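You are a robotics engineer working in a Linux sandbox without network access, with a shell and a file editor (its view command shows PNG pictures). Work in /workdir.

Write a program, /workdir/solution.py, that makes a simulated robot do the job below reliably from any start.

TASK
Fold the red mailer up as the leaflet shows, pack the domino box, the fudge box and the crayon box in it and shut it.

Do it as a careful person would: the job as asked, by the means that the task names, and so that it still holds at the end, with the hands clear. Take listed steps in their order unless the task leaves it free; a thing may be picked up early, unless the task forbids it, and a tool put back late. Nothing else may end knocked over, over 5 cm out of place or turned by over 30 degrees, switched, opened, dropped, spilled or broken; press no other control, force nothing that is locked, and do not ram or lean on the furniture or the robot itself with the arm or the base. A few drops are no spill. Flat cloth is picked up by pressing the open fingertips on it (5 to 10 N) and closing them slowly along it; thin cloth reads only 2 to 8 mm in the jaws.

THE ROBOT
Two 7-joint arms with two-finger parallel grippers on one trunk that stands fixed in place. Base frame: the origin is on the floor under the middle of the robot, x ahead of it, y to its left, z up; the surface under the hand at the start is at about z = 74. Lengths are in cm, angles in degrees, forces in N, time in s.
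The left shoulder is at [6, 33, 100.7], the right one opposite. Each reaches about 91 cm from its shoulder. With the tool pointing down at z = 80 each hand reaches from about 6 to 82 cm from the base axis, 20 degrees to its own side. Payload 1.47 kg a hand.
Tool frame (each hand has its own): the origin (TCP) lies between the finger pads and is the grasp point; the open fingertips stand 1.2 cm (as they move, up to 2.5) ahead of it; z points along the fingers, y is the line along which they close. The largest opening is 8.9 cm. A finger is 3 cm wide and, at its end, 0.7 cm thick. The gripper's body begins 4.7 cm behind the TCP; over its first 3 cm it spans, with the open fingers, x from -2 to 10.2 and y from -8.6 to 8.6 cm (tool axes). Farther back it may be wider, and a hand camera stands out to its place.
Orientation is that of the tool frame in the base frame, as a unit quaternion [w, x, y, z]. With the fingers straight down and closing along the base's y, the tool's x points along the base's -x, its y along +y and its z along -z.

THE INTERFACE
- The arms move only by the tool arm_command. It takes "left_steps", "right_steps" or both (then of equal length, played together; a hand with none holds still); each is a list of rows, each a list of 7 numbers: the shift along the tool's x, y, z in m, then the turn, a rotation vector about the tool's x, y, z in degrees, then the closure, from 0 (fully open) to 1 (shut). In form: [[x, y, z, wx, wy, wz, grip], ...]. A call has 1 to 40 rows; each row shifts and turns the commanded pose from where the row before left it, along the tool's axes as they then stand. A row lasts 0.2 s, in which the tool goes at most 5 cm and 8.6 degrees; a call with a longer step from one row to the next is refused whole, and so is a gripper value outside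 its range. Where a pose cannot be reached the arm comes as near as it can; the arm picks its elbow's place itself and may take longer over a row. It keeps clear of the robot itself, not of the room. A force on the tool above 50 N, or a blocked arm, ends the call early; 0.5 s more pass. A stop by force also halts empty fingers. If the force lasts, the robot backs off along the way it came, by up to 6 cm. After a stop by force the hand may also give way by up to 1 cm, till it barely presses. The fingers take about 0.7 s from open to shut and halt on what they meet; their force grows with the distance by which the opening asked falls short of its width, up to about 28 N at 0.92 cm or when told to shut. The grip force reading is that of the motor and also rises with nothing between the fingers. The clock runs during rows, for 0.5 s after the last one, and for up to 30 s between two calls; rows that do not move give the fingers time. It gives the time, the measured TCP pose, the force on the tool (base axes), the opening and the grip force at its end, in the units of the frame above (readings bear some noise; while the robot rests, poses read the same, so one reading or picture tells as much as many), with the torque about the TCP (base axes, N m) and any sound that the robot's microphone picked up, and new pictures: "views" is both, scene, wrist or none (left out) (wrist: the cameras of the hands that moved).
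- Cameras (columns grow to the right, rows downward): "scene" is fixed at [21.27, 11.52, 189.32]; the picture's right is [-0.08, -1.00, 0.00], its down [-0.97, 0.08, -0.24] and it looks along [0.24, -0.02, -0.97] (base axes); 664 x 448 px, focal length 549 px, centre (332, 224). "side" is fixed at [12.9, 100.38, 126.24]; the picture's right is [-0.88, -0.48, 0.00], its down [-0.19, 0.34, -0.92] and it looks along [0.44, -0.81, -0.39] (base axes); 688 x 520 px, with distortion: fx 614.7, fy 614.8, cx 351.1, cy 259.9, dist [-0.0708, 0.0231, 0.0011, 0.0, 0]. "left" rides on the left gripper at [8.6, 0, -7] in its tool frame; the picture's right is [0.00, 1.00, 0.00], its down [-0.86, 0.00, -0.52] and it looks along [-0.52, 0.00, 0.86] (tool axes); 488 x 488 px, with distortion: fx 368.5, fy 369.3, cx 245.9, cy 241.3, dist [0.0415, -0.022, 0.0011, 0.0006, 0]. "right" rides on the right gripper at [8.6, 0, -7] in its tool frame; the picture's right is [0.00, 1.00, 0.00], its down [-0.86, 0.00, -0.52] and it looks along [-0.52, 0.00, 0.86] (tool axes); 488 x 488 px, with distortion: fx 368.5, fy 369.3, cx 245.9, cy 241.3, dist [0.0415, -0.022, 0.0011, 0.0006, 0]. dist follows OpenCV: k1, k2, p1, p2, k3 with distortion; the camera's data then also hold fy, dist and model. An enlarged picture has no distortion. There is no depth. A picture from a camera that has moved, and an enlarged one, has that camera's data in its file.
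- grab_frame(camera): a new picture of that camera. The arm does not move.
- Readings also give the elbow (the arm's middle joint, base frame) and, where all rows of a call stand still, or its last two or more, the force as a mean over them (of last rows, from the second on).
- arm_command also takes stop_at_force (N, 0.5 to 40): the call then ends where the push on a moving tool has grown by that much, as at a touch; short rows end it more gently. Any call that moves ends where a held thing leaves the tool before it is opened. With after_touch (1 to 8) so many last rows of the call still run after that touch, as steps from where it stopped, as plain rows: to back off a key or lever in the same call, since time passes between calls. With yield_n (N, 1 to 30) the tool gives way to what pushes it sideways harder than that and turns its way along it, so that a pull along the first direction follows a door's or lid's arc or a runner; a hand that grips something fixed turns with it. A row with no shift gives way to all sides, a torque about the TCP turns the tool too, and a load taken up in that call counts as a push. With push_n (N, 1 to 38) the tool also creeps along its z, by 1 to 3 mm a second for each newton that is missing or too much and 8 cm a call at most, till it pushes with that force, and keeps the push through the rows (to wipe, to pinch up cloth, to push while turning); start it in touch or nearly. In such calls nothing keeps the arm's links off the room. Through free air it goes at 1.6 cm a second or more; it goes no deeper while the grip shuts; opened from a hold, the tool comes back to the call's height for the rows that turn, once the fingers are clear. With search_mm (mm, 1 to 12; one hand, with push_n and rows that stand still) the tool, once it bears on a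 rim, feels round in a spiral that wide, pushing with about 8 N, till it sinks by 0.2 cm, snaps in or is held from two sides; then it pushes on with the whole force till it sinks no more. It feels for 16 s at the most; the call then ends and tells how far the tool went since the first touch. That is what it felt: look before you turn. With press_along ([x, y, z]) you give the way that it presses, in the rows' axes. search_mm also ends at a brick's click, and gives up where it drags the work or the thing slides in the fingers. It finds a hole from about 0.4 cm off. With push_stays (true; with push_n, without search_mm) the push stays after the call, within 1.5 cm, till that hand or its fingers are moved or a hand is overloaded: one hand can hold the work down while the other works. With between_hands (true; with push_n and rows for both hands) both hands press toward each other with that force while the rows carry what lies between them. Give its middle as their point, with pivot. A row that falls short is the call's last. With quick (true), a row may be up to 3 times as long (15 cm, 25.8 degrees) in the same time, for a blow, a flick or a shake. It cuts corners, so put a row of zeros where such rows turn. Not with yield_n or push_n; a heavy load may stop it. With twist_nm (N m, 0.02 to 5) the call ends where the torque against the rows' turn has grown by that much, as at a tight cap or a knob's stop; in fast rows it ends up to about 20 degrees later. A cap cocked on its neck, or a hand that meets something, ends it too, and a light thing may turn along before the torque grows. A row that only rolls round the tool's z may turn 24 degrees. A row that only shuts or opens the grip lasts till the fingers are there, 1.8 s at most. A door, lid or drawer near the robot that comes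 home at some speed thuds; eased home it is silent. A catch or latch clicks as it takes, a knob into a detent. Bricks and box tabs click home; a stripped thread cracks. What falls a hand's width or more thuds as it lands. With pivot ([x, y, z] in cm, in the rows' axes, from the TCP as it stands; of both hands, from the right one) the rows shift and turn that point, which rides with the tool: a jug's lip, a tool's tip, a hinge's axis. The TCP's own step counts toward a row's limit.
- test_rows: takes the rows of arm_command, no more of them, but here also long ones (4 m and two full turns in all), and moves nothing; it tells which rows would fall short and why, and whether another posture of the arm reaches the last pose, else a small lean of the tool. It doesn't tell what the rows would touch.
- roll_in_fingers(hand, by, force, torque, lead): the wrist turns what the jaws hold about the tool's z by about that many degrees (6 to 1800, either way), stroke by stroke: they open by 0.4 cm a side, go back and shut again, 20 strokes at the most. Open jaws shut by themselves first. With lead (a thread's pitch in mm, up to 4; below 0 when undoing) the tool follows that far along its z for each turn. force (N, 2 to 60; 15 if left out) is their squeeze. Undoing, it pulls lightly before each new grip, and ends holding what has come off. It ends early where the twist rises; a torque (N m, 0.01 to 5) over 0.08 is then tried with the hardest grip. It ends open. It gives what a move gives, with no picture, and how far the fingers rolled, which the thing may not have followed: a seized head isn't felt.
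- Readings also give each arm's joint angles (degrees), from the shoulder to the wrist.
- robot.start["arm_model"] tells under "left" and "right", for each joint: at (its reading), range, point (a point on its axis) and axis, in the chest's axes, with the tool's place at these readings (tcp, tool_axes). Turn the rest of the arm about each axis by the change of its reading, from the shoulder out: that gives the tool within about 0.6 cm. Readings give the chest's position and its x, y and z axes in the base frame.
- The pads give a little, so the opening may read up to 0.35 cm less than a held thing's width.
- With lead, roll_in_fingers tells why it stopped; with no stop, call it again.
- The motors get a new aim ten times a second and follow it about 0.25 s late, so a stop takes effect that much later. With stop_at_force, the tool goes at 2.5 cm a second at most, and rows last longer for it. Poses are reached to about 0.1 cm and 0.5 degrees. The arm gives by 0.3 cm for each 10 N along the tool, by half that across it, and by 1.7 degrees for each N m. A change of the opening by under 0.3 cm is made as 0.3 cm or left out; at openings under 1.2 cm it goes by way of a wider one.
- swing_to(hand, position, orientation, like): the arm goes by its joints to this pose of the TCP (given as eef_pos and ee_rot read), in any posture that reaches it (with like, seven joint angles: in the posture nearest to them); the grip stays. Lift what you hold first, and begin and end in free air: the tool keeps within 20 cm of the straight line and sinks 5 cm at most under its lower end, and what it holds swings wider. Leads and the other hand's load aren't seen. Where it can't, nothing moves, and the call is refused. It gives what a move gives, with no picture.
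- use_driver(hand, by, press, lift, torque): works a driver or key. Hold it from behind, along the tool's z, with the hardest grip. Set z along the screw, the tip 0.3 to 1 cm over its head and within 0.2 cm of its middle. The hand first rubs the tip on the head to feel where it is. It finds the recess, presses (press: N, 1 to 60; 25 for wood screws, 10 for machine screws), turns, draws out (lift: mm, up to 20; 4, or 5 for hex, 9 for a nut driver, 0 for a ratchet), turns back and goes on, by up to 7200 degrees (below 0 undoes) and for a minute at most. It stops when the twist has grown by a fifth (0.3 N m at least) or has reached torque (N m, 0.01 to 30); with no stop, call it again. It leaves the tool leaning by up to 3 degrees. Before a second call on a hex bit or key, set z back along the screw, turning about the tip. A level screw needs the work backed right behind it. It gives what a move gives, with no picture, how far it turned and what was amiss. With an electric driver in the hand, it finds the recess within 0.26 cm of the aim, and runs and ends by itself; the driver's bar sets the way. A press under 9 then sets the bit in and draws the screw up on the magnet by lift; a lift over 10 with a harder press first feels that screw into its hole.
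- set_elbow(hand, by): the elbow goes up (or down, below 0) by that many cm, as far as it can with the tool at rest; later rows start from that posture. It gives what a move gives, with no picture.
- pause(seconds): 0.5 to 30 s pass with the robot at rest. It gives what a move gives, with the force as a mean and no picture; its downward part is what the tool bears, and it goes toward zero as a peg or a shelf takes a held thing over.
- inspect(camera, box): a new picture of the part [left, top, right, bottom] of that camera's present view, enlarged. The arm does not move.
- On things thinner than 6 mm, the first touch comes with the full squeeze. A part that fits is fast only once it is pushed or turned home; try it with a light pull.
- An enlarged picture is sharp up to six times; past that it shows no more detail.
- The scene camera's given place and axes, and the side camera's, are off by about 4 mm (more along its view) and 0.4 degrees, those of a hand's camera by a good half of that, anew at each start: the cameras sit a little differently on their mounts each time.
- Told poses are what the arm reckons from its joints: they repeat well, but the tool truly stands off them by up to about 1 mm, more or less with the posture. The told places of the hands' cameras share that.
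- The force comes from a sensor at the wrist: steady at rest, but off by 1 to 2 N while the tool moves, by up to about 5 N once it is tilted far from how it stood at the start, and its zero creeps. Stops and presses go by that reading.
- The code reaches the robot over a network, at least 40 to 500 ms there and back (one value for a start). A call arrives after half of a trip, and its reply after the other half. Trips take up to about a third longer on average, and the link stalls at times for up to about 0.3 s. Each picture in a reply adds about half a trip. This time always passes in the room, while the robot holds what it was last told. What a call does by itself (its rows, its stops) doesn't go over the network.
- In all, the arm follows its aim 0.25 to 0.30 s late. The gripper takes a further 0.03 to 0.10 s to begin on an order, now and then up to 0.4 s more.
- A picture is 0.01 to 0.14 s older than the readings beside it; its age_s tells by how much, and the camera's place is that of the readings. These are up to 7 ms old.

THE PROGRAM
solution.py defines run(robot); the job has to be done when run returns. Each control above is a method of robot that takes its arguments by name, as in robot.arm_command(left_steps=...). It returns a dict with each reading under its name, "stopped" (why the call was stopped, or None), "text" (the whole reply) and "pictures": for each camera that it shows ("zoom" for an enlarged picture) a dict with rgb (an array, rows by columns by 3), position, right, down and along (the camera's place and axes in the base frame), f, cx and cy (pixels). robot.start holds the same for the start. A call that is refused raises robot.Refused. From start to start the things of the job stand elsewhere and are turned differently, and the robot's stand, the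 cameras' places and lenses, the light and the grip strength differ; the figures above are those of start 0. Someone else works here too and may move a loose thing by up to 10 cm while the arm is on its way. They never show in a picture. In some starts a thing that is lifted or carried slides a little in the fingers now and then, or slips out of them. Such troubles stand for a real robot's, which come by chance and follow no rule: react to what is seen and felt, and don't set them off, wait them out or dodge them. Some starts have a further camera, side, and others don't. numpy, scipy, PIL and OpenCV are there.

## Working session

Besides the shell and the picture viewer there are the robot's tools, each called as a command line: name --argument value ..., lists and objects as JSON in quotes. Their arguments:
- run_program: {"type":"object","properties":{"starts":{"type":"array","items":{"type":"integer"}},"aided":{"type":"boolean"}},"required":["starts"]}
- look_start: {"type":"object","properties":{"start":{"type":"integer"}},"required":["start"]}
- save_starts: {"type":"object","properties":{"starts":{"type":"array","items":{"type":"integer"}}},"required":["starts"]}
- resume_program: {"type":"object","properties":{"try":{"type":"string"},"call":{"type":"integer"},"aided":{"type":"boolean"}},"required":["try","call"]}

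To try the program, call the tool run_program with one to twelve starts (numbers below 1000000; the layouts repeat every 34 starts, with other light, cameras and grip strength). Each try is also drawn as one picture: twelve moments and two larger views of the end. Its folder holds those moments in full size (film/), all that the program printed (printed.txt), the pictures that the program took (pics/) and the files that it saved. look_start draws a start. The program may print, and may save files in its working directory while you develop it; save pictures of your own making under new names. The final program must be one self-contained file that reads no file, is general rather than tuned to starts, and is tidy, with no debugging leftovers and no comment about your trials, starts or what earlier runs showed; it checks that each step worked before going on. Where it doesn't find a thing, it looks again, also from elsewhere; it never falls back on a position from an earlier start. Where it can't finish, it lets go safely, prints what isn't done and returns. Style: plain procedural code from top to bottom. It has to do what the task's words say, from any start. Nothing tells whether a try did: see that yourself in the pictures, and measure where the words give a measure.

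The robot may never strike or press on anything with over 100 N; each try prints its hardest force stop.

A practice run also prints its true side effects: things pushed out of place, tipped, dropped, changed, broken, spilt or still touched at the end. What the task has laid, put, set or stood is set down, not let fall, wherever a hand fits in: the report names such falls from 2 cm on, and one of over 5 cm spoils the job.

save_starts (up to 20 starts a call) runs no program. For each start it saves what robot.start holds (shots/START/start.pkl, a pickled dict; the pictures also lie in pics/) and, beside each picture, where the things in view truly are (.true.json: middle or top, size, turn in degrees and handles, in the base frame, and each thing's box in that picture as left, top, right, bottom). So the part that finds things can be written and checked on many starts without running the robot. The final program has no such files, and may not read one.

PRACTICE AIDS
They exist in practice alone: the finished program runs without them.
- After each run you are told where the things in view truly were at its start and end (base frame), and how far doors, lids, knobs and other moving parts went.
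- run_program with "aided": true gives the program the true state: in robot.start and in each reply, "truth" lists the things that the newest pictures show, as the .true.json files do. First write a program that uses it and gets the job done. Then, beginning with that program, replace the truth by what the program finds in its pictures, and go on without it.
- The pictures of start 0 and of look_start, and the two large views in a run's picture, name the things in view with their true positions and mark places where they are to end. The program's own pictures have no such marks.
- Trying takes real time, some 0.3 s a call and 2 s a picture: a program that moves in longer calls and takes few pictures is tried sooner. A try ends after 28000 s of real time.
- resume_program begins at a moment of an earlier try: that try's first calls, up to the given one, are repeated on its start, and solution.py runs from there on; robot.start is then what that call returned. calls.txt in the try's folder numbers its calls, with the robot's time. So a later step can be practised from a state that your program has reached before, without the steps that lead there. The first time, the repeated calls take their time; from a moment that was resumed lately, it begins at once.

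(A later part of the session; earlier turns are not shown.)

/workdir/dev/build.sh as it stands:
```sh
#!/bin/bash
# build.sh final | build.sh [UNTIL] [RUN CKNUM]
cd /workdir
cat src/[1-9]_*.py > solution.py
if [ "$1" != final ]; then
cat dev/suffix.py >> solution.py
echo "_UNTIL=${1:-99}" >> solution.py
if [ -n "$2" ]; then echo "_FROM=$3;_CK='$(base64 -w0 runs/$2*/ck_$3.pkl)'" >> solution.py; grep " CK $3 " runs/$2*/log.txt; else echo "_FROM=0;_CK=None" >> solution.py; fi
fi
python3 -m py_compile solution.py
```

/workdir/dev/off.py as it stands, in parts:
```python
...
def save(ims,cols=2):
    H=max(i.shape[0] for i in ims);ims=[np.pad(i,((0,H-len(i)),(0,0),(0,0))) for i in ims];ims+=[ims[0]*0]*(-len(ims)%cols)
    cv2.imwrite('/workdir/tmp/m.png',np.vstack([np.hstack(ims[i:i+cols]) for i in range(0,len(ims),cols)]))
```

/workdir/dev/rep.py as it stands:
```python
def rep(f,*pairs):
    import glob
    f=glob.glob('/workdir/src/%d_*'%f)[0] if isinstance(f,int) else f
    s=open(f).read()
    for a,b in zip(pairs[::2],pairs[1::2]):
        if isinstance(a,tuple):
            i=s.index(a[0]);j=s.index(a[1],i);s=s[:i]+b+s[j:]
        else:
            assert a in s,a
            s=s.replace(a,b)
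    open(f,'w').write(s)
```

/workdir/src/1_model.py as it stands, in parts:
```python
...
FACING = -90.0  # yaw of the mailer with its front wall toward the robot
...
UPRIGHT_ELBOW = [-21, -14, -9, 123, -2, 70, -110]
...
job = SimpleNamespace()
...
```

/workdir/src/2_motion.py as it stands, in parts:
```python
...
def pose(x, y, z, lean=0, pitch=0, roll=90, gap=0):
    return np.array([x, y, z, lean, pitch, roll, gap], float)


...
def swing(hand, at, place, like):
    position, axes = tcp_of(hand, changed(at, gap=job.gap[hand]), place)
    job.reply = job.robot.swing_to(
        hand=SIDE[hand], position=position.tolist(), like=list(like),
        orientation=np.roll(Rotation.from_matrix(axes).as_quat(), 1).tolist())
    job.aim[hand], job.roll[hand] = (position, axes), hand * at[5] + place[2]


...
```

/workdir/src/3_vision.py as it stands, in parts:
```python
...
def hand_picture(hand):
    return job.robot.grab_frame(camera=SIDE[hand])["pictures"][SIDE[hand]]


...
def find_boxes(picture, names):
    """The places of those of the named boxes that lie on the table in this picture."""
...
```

```bash
cd /workdir; python3 - <<'E'
import sys; sys.path.insert(0,'dev')
from rep import rep
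rep(4,'''    seen = find_boxes(hand_picture(hand), [name])
    if seen and np.linalg.norm(seen[name][:2] - boxes[name][:2]) < 4:''',
'''    seen = find_boxes(hand_picture(hand), [name]) or boxes  # glare may blind the hand's camera
    if np.linalg.norm(seen[name][:2] - boxes[name][:2]) < 4:''')
from PIL import Image
ims=[Image.open('runs/097_start1108/pics/'+n+'.png').convert('RGB') for n in ('000_scene','004_scene','000_side','005_zoom')]
W=Image.new('RGB',(1400,1040))
for i,im in enumerate(ims):
    im.thumbnail((700,520)); W.paste(im,(700*(i%2),520*(i//2)))
W.save('tmp/a.png')
E
cat runs/097_start1108/pics/000_scene.json; cat runs/097_start1108/pics/000_side.json; cat dev/ld.py; cat dev/suffix.py
```

```text
{"position": [10.62, 125.63, 159.69], "right": [-0.924, -0.3825, 0.0], "down": [-0.1993, 0.4815, -0.8535], "along": [0.3265, -0.7886, -0.5211], "f": 615.4, "cx": 332.0, "cy": 224.0, "age_s": 0.119}{"position": [-9.61, 96.01, 106.29], "right": [-0.7127, -0.7014, 0.0], "down": [-0.124, 0.126, -0.9843], "along": [0.6904, -0.7015, -0.1767], "f": 616.2, "cx": 351.1, "cy": 259.9, "fy": 616.3, "dist": [-0.0708, 0.0231, 0.0011, 0.0, 0], "model": "radial", "age_s": 0.086}import json,cv2,numpy as np,glob
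ns={};exec(''.join(open(f).read() for f in sorted(glob.glob('/workdir/src/[1-9]_*.py'))),ns);globals().update(ns)
np.set_printoptions(precision=2,suppress=True,linewidth=200)
def load(p):
    d=json.load(open(p[:-4]+'.json'));d['rgb']=cv2.imread(p)[...,::-1].copy()
    for k in('position','right','down','along'): d[k]=np.array(d[k],float)
    return d


# ======== DEV
import pickle as _pk, base64 as _b64, sys as _sys, traceback as _tb
np.set_printoptions(precision=1,suppress=True,linewidth=200)
_D={'n':0,'T':{},'A':{}}
_AB={'front wall':'F','back wall':'B','lid':'L','tuck flap':'T','right front ear':'rfe','left front ear':'lfe','right back ear':'rbe','left back ear':'lbe','right outer wall':'rO','right wall top':'rT','right inner wall':'rI','left outer wall':'lO','left wall top':'lT','left inner wall':'lI','right lid wing':'rW','left lid wing':'lW'}
_LOG=open('log.txt','w',buffering=1)
def _log(*a): print(_D['n'],*a,file=_LOG)
def _where():
    return '>'.join('%s:%d'%(f.name[:12],f.lineno) for f in [f for f in _tb.extract_stack() if 'solution' in f.filename and f.name[0] not in '_<' and f.name not in('run','move','move_hands','travel','nudge','swing','follow_mailer','set_jaws','settle','track_mailer','scene_picture')][-2:])
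def _true_place():
    T=_D['T'];m=T.get('red mailer')
    if not m: return None
    yaw=m['yaw'];a,b=T.get('red mailer right outer wall'),T.get('red mailer left outer wall')
    if a and b: yaw=bearing(np.subtract(a['pivot'],b['pivot']))
    return np.array([*m['centre'][:2],yaw])
def _state():
    T=_D['T'];s='';p=_true_place()
    if p is not None:
        d=from_base(p[:2],job.place);y=wrapped(2*(p[2]-job.place[2]))/2;t=T['red mailer']['tilt']
        if (np.abs(d).max()>.15 or abs(y)>.9 or t) and np.abs(d).max()<12: s='M%s %.0f t%s '%(d,y,t)
    A={a:T['red mailer '+n]['now'] for n,a in _AB.items() if 'red mailer '+n in T}
    ch={k:v for k,v in A.items() if abs(v-_D['A'].get(k,0))>1.4};_D['A'].update(ch)
    return s+' '.join('%s%.0f'%kv for kv in ch.items())
class _Robot:
    def __init__(s,r): s._r=r;s.start=r.start;s.Refused=r.Refused
    def __getattr__(s,name):
        def _f(**kw):
            try: r=getattr(s._r,name)(**kw)
            except s.Refused as e: _log('REFUSED',name,_where(),e);raise
            _D['n']+=1
            if r.get('truth'): _D['T']={t['name']:t for t in r['truth']}
            if name in('arm_command','swing_to'):
                job.reply=r;hs=[h for h in SIDE if SIDE[h]+'_steps' in kw or kw.get('hand')==SIDE[h]]
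                _D['last']=(hs,name,[l[:150] for l in r['text'].split('\n') if (not l.startswith(('left','right','t:','chest','stops so')) or 'reach' in l)])
            return r
        return _f
def _line():
    hs,name,extra=_D['last']
    _log(_where(),'SW'*(name=='swing_to'),*['|%s%s g%.1f F%s%s'%(SIDE[h][0],measured(h)[:3] if measured(h)[2]>.45 else measured(h)[:3].round(2).tolist(),measured(h)[6],np.round(np.array(reading(h,'wrist_force'))@yaw_matrix(job.place[2])*[h,1,1]).astype(int),
        ' J%s'%np.round(reading(h,'joint angles')).astype(int) ) for h in hs],_state(),*extra)
def _wrap(name,after):
    f=globals()[name]
    def _g(*a,**k):
        r=None
        try: r=f(*a,**k);return r
        finally: after(r,*a,**k)
    globals()[name]=_g
_wrap('move_hands',lambda r,*a,**k:_line());_wrap('swing',lambda r,*a,**k:_line())
def _fo(r,picture,pixels,solids_at,guess,leeway):
    if r is None: return
    p=_true_place();e=''
    if p is not None and np.linalg.norm(p[:2]-r[0][:2])<6: e='err%s %.1f'%(from_base(r[0][:2],p).round(2).tolist(),wrapped(r[0][2]-p[2]))
    _log('  fit',r[0],'len%.0f sh%.2f'%r[1:],e)
_wrap('fit_outline',_fo)
def _fb(r,picture,names):
    if names and r is not None: _log('  boxes',*['%s%s%s'%(n[0],p,'err%s'%np.r_[p[:2]-_D['T'][n]['centre'][:2],wrapped(2*(p[2]-_D['T'][n]['yaw']))/2] if n in _D['T'] else '') for n,p in r.items()],'MISSING'*(len(r)<len(names)))
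_wrap('find_boxes',_fb)
_wrap('plan_route',lambda r,view:r and _log('  route edge %.1f'%view.edge,r[0][[0,8,-9,-1]].tolist().__class__ and r[0][[0,8,-9,-1]].ravel(),'work',r[1]))
def _req(r,c,t):
    if not c: _log('FAIL',t)
_wrap('require',_req)
def _stage(i,f):
    def _g():
        if i>=_UNTIL: _sys.exit(0)
        _log('=====',getattr(f,'__name__','pack'));f()
        d={k:v for k,v in vars(job).items() if k not in('robot','reply')}
        d['scene']=dict(d['scene'],rgb=np.zeros(d['scene']['rgb'].shape[:2]+(0,)))
        _pk.dump((d,_D['n'],_D['A']),open('ck_%d.pkl'%(i+1),'wb'));_log('CK',i+1,'t',job.reply.get('t'))
    return _g
_begin=begin
def begin(robot):
    _begin(_Robot(robot))
    if _CK: d,_D['n'],_D['A']=_pk.loads(_b64.b64decode(_CK));vars(job).update(d)
    STEPS[:]=[(n,_stage(i,f),k) for i,(n,f,k) in enumerate(STEPS)][_FROM:]
_wrap('least_fold',lambda r,h,*c:_log('LEAST',c,r,{k:round(v['now']) for k,v in _D['T'].items() if 'now' in v and any(k=='red mailer %s wall'%x for x in c)}))
```

View /workdir/tmp/a.png

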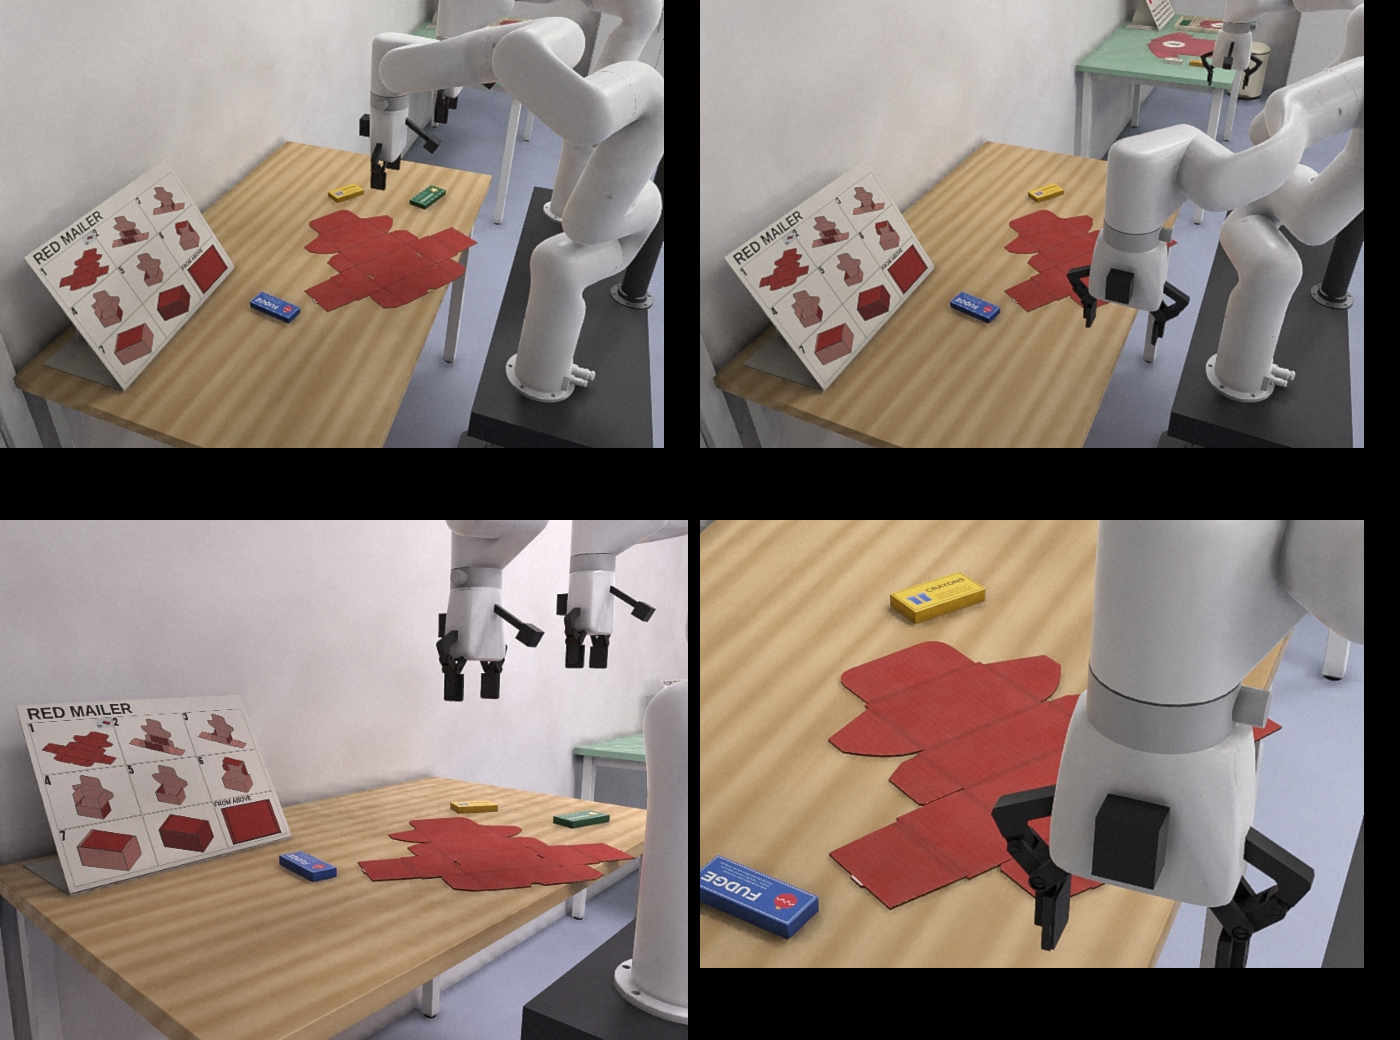

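```bash
cd /workdir; python3 - <<'E'
import sys; sys.path.insert(0,'dev')
from rep import rep
rep(2,'''def park(*hands):
    """Take free hands up and back beside the robot, out of the scene camera's way."""
''','''def out_of_sight(hand):
    """A pose beside the robot, or high above the table if the scene camera stands on that side."""
    camera = job.robot.start["pictures"]["scene"]["position"]
    return pose(22, 14, 42) if -hand * camera[1] > 70 else pose(58, 0, 26)


def park(*hands):
    """Take free hands up and out of the scene camera's way."""
''','swing(hand, pose(58, 0, 26), (24, 0, FACING), UPRIGHT_ELBOW)','swing(hand, out_of_sight(hand), (24, 0, FACING), UPRIGHT_ELBOW)')
E
dev/build.sh
```

```text
(no output)
```

run_program --starts '[1102,1108]' --aided true

```text
start 1102: the program ran to its end; ended at 766 s after 369 calls; force stops 0; side effects: none; picture: runs/100_start1102/film.png
truly, at the start (base frame, cm): red mailer middle [56.9, 15.1, 74.1], turned -86.0 degrees; domino box middle [53.3, -19.6, 74.8], turned -50.0 degrees; red mailer inside top [57.3, 15.1, 74.3], turned -86.0 degrees; fudge box middle [69.5, 33.0, 74.8], turned 17.0 degrees; crayon box middle [77.7, -13.9, 74.8], turned 155.0 degrees; red mailer left front ear middle [47.6, 24.7, 74.1], turned to -0.0 degrees (shut 90.0, open 0.0); red mailer front wall middle [48.2, 14.5, 74.1], turned to 0.0 degrees (shut 90.0, open 0.0); red mailer left outer wall middle [56.1, 27.0, 74.1], turned to -0.0 degrees (shut 90.0, open 0.0); red mailer left wall top middle [55.8, 31.0, 74.1], turned to 0.0 degrees (shut 90.0, open 0.0); red mailer left inner wall middle [55.5, 34.9, 74.1], turned to 0.0 degrees (shut 90.0, open 0.0); red mailer right front ear middle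 [49.0, 4.2, 74.1], turned to -0.0 degrees (shut 90.0, open 0.0); red mailer left back ear middle [64.8, 25.9, 74.1], turned to 0.0 degrees (shut 90.0, open 0.0); red mailer back wall middle [65.7, 15.7, 74.1], turned to -0.0 degrees (shut 90.0, open 0.0); red mailer right outer wall middle [57.7, 3.1, 74.1], turned to -0.0 degrees (shut 90.0, open 0.0); red mailer right inner wall middle [58.3, -4.8, 74.1], turned to 0.0 degrees (shut 90.0, open 0.0); red mailer right wall top middle [58.0, -0.9, 74.1], turned to 0.0 degrees (shut 90.0, open 0.0)
truly, at the end (base frame, cm): red mailer middle [48.4, -1.6, 74.1], turned -88.0 degrees; domino box middle [48.3, -1.6, 75.1], turned 92.0 degrees; red mailer inside top [48.8, -1.5, 74.3], turned -88.0 degrees; fudge box middle [48.6, -1.8, 76.7], turned -88.0 degrees; crayon box middle [48.4, -1.7, 78.3], turned -88.0 degrees
truly, parts that move: red mailer left front ear turns from 90 (shut) to 0 (open) degrees: -0 at the start, -0.5 to 172 on the way, 89.5 at the end; red mailer front wall turns from 90 (shut) to 0 (open) degrees: 0 at the start, 0 to 91.1 on the way, 89.3 at the end; red mailer left outer wall turns from 90 (shut) to 0 (open) degrees: -0 at the start, -0.2 to 90.3 on the way, 89.6 at the end; red mailer left wall top turns from 90 (shut) to 0 (open) degrees: 0 at the start, 0 to 99.1 on the way, 88.7 at the end; red mailer left inner wall turns from 90 (shut) to 0 (open) degrees: 0 at the start, -0.1 to 99.8 on the way, 90.8 at the end; red mailer right front ear turns from 90 (shut) to 0 (open) degrees: -0 at the start, -0.5 to 172 on the way, 89.5 at the end; red mailer left back ear turns from 90 (shut) to 0 (open) degrees: 0 at the start, -1.2 to 170.9 on the way, 89.5 at the end; red mailer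 back wall turns from 90 (shut) to 0 (open) degrees: -0 at the start, -0 to 91 on the way, 91 at the end
The mailer is folded, packed and shut.

start 1108: the program ran to its end; ended at 774 s after 331 calls; force stops 0; side effects: none; picture: runs/100_start1108/film.png
truly, at the start (base frame, cm): red mailer middle [42.1, 8.3, 74.1], turned -122.0 degrees; domino box middle [43.5, -26.7, 74.8], turned 73.0 degrees; red mailer inside top [42.4, 8.0, 74.3], turned -122.0 degrees; fudge box middle [61.5, 34.1, 74.8], turned -10.0 degrees; crayon box middle [66.1, -20.1, 74.8], turned -124.0 degrees; red mailer left outer wall middle [48.4, 18.5, 74.1], turned to -0.0 degrees (shut 90.0, open 0.0); red mailer left front ear middle [40.1, 21.5, 74.1], turned to -0.0 degrees (shut 90.0, open 0.0); red mailer left wall top middle [50.5, 21.8, 74.1], turned to 0.0 degrees (shut 90.0, open 0.0); red mailer front wall middle [34.6, 12.9, 74.1], turned to -0.0 degrees (shut 90.0, open 0.0); red mailer left back ear middle [54.9, 12.4, 74.1], turned to 0.0 degrees (shut 90.0, open 0.0); red mailer left inner wall middle [52.6, 25.1, 74.1], turned to 0.0 degrees (shut 90.0, open 0.0); red mailer back wall middle [49.6, 3.6, 74.1], turned to -0.0 degrees (shut 90.0, open 0.0); red mailer right inner wall middle [31.6, -8.6, 74.1], turned to 0.0 degrees (shut 90.0, open 0.0); red mailer right wall top middle [33.7, -5.3, 74.1], turned to 0.0 degrees (shut 90.0, open 0.0); red mailer right front ear middle [29.3, 4.1, 74.1], turned to -0.0 degrees (shut 90.0, open 0.0); red mailer right back ear middle [44.0, -5.0, 74.1], turned to 0.0 degrees (shut 90.0, open 0.0)
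truly, at the end (base frame, cm): red mailer middle [48.5, -0.7, 74.1], turned -86.0 degrees; domino box middle [48.3, -0.4, 75.1], turned 94.0 degrees; red mailer inside top [48.9, -0.7, 74.3], turned -86.0 degrees; fudge box middle [48.4, -0.5, 76.7], turned -86.0 degrees; crayon box middle [48.4, -0.4, 78.3], turned -86.0 degrees; red mailer left wall top middle [47.9, 7.3, 81.5], turned to 89.7 degrees (shut 90.0, open 0.0); red mailer left lid wing middle [48.2, 6.3, 78.7], turned to 94.8 degrees (shut 90.0, open 0.0); red mailer left front ear middle [45.0, 7.1, 77.7], turned to 89.5 degrees (shut 90.0, open 0.0); red mailer left outer wall middle [47.9, 7.6, 77.8], turned to 89.6 degrees (shut 90.0, open 0.0); red mailer left inner wall middle [47.9, 6.9, 77.9], turned to 89.7 degrees (shut 90.0, open 0.0); red mailer lid middle [48.5, -0.7, 81.4], turned to 90.3 degrees (shut 90.0, open 0.0)
truly, parts that move: red mailer left outer wall turns from 90 (shut) to 0 (open) degrees: -0 at the start, -0.1 to 90.3 on the way, 89.6 at the end; red mailer left front ear turns from 90 (shut) to 0 (open) degrees: -0 at the start, -0.3 to 172 on the way, 89.5 at the end; red mailer left wall top turns from 90 (shut) to 0 (open) degrees: 0 at the start, 0 to 99.1 on the way, 89.7 at the end; red mailer front wall turns from 90 (shut) to 0 (open) degrees: -0 at the start, -0 to 90.6 on the way, 89.4 at the end; red mailer left back ear turns from 90 (shut) to 0 (open) degrees: 0 at the start, -1.1 to 164.7 on the way, 89.5 at the end; red mailer left inner wall turns from 90 (shut) to 0 (open) degrees: 0 at the start, -0.2 to 103.6 on the way, 89.7 at the end; red mailer back wall turns from 90 (shut) to 0 (open) degrees: -0 at the start, -0 to 90.9 on the way, 90.9 at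 the end; red mailer right inner wall turns from 90 (shut) to 0 (open) degrees: 0 at the start, 0 to 110.4 on the way, 88.9 at the end
The mailer is folded, packed and shut.
```

```bash
cd /workdir; grep -E "fit|=====|FAIL|LEAST|boxes" runs/100_start1108/log.txt | cut -c1-150 | head -120
```

```text
0 ===== lay_blank_ready
4   fit [  42.7    8.1 -121.7] len107 sh0.98 err[-0.13, 0.63] 0.3
6   fit [  42.1    8.2 -122. ] len95 sh0.98 err[0.1, 0.09] -0.0
8   fit [  42.     8.6 -121.9] len91 sh0.97 err[-0.2, -0.23] 0.1
10   fit [  42.7    8.1 -121.7] len107 sh0.98 err[-0.13, 0.64] 0.3
14   fit [  42.1    8.4 -122. ] len106 sh0.98 err[-0.04, -0.06] 0.0
14   fit [ 43.4 -27.1  74.6] len21 sh0.96 
14   fit [ 66.1 -19.9  63. ] len14 sh0.80 
14   fit [ 61.6  33.8 170.7] len22 sh0.87 
14   boxes d[ 43.4 -27.1  74.6]err[-0.1 -0.4  1.6] c[ 66.1 -19.9  63. ]err[-0.   0.2  7. ] f[ 61.6  33.8 170.7]err[ 0.1 -0.3  0.7] 
16   fit [ 43.4 -26.8  73.4] len35 sh0.93 
16   boxes d[ 43.4 -26.8  73.4]err[-0.1 -0.1  0.4] 
30   fit [  42.1    8.4 -122. ] len106 sh0.97 err[-0.03, -0.06] 0.0
30   fit [ 65.9 -19.9  63. ] len14 sh0.76 
30   fit [ 50.1 -40.6 180.4] len17 sh0.86 
30   fit [ 61.5  33.9 170.5] len24 sh0.97 
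30   boxes c[ 65.9 -19.9  63. ]err[-0.2  0.2  7. ] d[ 50.1 -40.6 180.4]err[-0.1 -0.6  0.4] f[ 61.5  33.9 170.5]err[-0.  -0.2  0.5] 
32   fit [ 65.9 -20.2  56.7] len20 sh0.50 
32   boxes c[ 65.9 -20.2  56.7]err[-0.2 -0.1  0.7] 
46   fit [  42.1    8.4 -122. ] len106 sh0.97 err[-0.04, -0.06] 0.0
46   fit [ 36.9 -40.4  88. ] len12 sh0.72 
46   fit [ 50.1 -40.6 180.9] len15 sh0.76 
46   fit [ 61.5  33.9 170.4] len23 sh0.95 
46   boxes c[ 37.  -39.5  90. ]err[0.  0.4 0. ] d[ 50.1 -40.6 180.9]err[-0.1 -0.6  0.9] f[ 61.5  33.9 170.4]err[-0.  -0.2  0.4] 
53   fit [  42.1    8.3 -121.9] len92 sh0.98 err[-0.02, -0.06] 0.0
56   fit [  42.1    8.3 -121.9] len86 sh0.97 err[-0.01, -0.06] 0.0
70   fit [ 39.    1.1 -91.2] len76 sh0.98 err[-0.05, -0.04] -0.2
70 ===== raise_front
78   fit [ 47.   -0.2 -90.2] len72 sh0.98 err[-0.12, -0.06] -0.2
78 ===== raise_back
86   fit [ 47.1  -0.4 -90.4  21.3] len51 sh0.97 err[-0.11, -0.06] -0.1
98   fit [ 47.4  -0.4 -90.   67.1  66.8] len60 sh0.91 err[-0.11, 0.06] -0.0
98   fit [ 47.1  -0.4 -90.7  66.3  71.7] len60 sh0.91 err[-0.11, -0.19] -0.7
98   fit [ 47.4  -0.4 -90.   67.1  66.8] len60 sh0.91 err[-0.11, 0.06] -0.0
98   fit [ 47.1  -0.4 -90.7  66.3  71.7] len60 sh0.91 err[-0.11, -0.19] -0.7
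98   fit [ 47.1  -0.4 -90.7  66.3  71.8] len60 sh0.91 err[-0.11, -0.19] -0.7
98 ===== fold_all_ears
104   fit [ 47.3  -0.4 -90.1  66.9] len47 sh0.92 err[-0.13, -0.0] -0.1
104   fit [ 47.3  -0.4 -90.1  66.9] len47 sh0.92 err[-0.13, -0.0] -0.1
104   fit [ 47.3  -0.4 -90.1  42.6] len39 sh0.78 err[-0.1, -0.01] -0.1
112   fit [ 47.5  -0.3 -90.1  57.3] len66 sh1.00 err[-0.16, -0.05] -0.1
121   fit [ 47.6  -0.5 -90.1  57.3] len79 sh0.98 err[-0.13, -0.05] -0.1
131   fit [ 47.5  -0.4 -90.1  57.7] len78 sh0.99 err[-0.07, 0.05] 0.3
131 ===== close_right_side
137   fit [ 47.6  -0.8 -90.4  59.4  17.4] len64 sh0.98 err[0.17, 0.15] -0.4
137 LEAST ('right outer',) 17.44899596052338 {}
139   fit [ 47.5  -0.5 -89.7  57.9] len79 sh0.99 err[-0.11, 0.04] -0.1
147   fit [ 47.5  -0.4 -89.7  58.1] len69 sh0.96 err[-0.19, -0.06] -0.0
162   fit [ 47.7  -0.5 -89.1  87.9] len80 sh1.00 err[-0.1, 0.01] -0.1
163   fit [ 47.6  -0.7 -89.2  87.8  87.7] len74 sh0.99 err[0.14, -0.07] -0.2
163 LEAST ('front', 'back') 87.72427313400686 {'red mailer front wall': 88, 'red mailer back wall': 87}
178 ===== close_left_side
191   fit [ 47.6  -0.7 -89.1  89.7  16.2] len57 sh0.96 err[0.22, -0.18] -0.1
191 LEAST ('left outer',) 16.204540085068924 {}
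193   fit [ 47.8  -0.5 -89.2  89. ] len23 sh1.00 err[0.02, -0.01] -0.2
210 ===== fold_wings
212   fit [ 47.8  -0.3 -88.9  90.1] len29 sh0.93 err[-0.07, -0.03] 0.1
222   fit [ 47.8  -0.4 -89.1  89.2] len38 sh0.98 err[-0.14, -0.04] -0.1
230   fit [ 47.8  -0.5 -88.7  89.4] len55 sh0.96 err[-0.09, -0.1] 0.3
236 ===== crease_tuck
251   fit [ 47.7  -0.3 -88.5] len75 sh0.98 err[-0.16, -0.04] 0.5
252   fit [ 47.7  -0.3 -88.5 -40.6] len75 sh0.98 err[-0.17, -0.01] 0.5
252 ===== pack
256   fit [ 47.7  -0.3 -88.5] len75 sh0.98 err[-0.16, -0.03] 0.5
256   fit [ 36.9 -40.3  90.5] len14 sh0.89 
256   fit [ 50.1 -40.6 180.2] len17 sh0.86 
256   fit [ 61.5  33.9 170.4] len23 sh0.95 
256   boxes c[ 36.9 -40.3  90.5]err[-0.1 -0.4  0.5] d[ 50.1 -40.6 180.2]err[-0.1 -0.6  0.2] f[ 61.5  33.9 170.4]err[-0.  -0.2  0.4] 
258   fit [ 49.9 -39.9  -0.1] len35 sh0.90 
258   boxes d[ 49.9 -39.9  -0.1]err[-0.3  0.1 -0.1] 
264   fit [ 47.7  -0.4 -88.5] len75 sh0.98 err[-0.14, -0.03] 0.5
269   fit [ 47.9  -0.2 -88.6] len79 sh0.98 err[-0.21, 0.0] 0.4
269 ===== pack
274   fit [ 47.9  -0.2 -88.8] len76 sh1.00 err[-0.19, 0.0] 0.2
274   fit [ 36.9 -40.5  90.3] len13 sh0.83 
274   fit [ 61.5  33.9 169.9] len23 sh0.92 
274   boxes c[ 36.9 -40.5  90.3]err[-0.1 -0.6  0.3] f[ 61.5  33.9 169.9]err[ 0.  -0.2 -0.1] 
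276   fit [ 61.4  33.9 170. ] len31 sh1.00 
276   boxes f[ 61.4  33.9 170. ]err[-0.1 -0.2 -0. ] 
282   fit [ 47.9  -0.2 -88.9] len31 sh1.00 err[-0.24, 0.01] 0.1
287   fit [ 47.9  -0.2 -88.9] len53 sh0.99 err[-0.2, 0.02] 0.1
287 ===== pack
292   fit [ 47.9  -0.2 -88.7] len75 sh0.99 err[-0.2, 0.01] 0.3
292   fit [ 36.9 -40.5  90.4] len13 sh0.78 
292   boxes c[ 36.9 -40.5  90.4]err[-0.1 -0.6  0.4] 
294   fit [ 37.  -40.   89.9] len28 sh0.69 
294   boxes c[ 37.  -40.   89.9]err[ 0.  -0.1 -0.1] 
300   fit [ 47.9  -0.2 -88.7] len75 sh0.98 err[-0.17, 0.01] 0.3
305   fit [ 47.9  -0.2 -88.6] len79 sh0.98 err[-0.19, 0.01] 0.4
305 ===== brace_mailer
310   fit [ 47.9  -0.2 -88.7] len75 sh0.98 err[-0.17, 0.0] 0.3
312   fit [ 47.9  -0.2 -89.1] len42 sh1.00 err[-0.22, 0.02] -0.1
315 ===== shut_lid
325   fit [ 48.4  -0.9 -86.2] len56 sh0.88 err[0.21, -0.11] -0.2
```

View /workdir/runs/100_start1108/film.png

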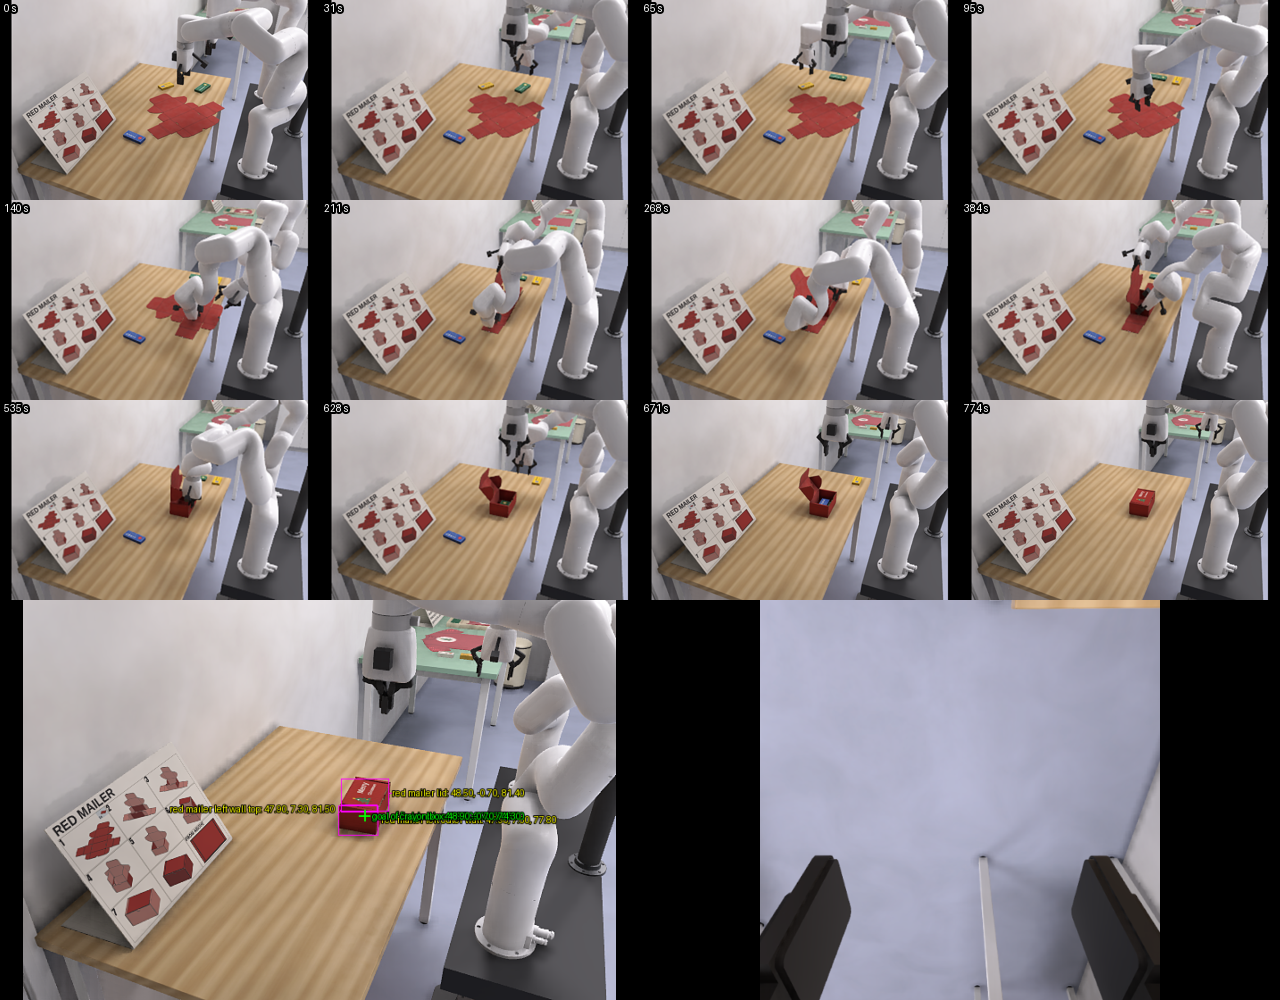

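```bash
cd /workdir; dev/build.sh final; cp solution.py bak/solution101.py; cp -r src bak/src101; awk 'length>100' solution.py | head
```

```text
(no output)
```

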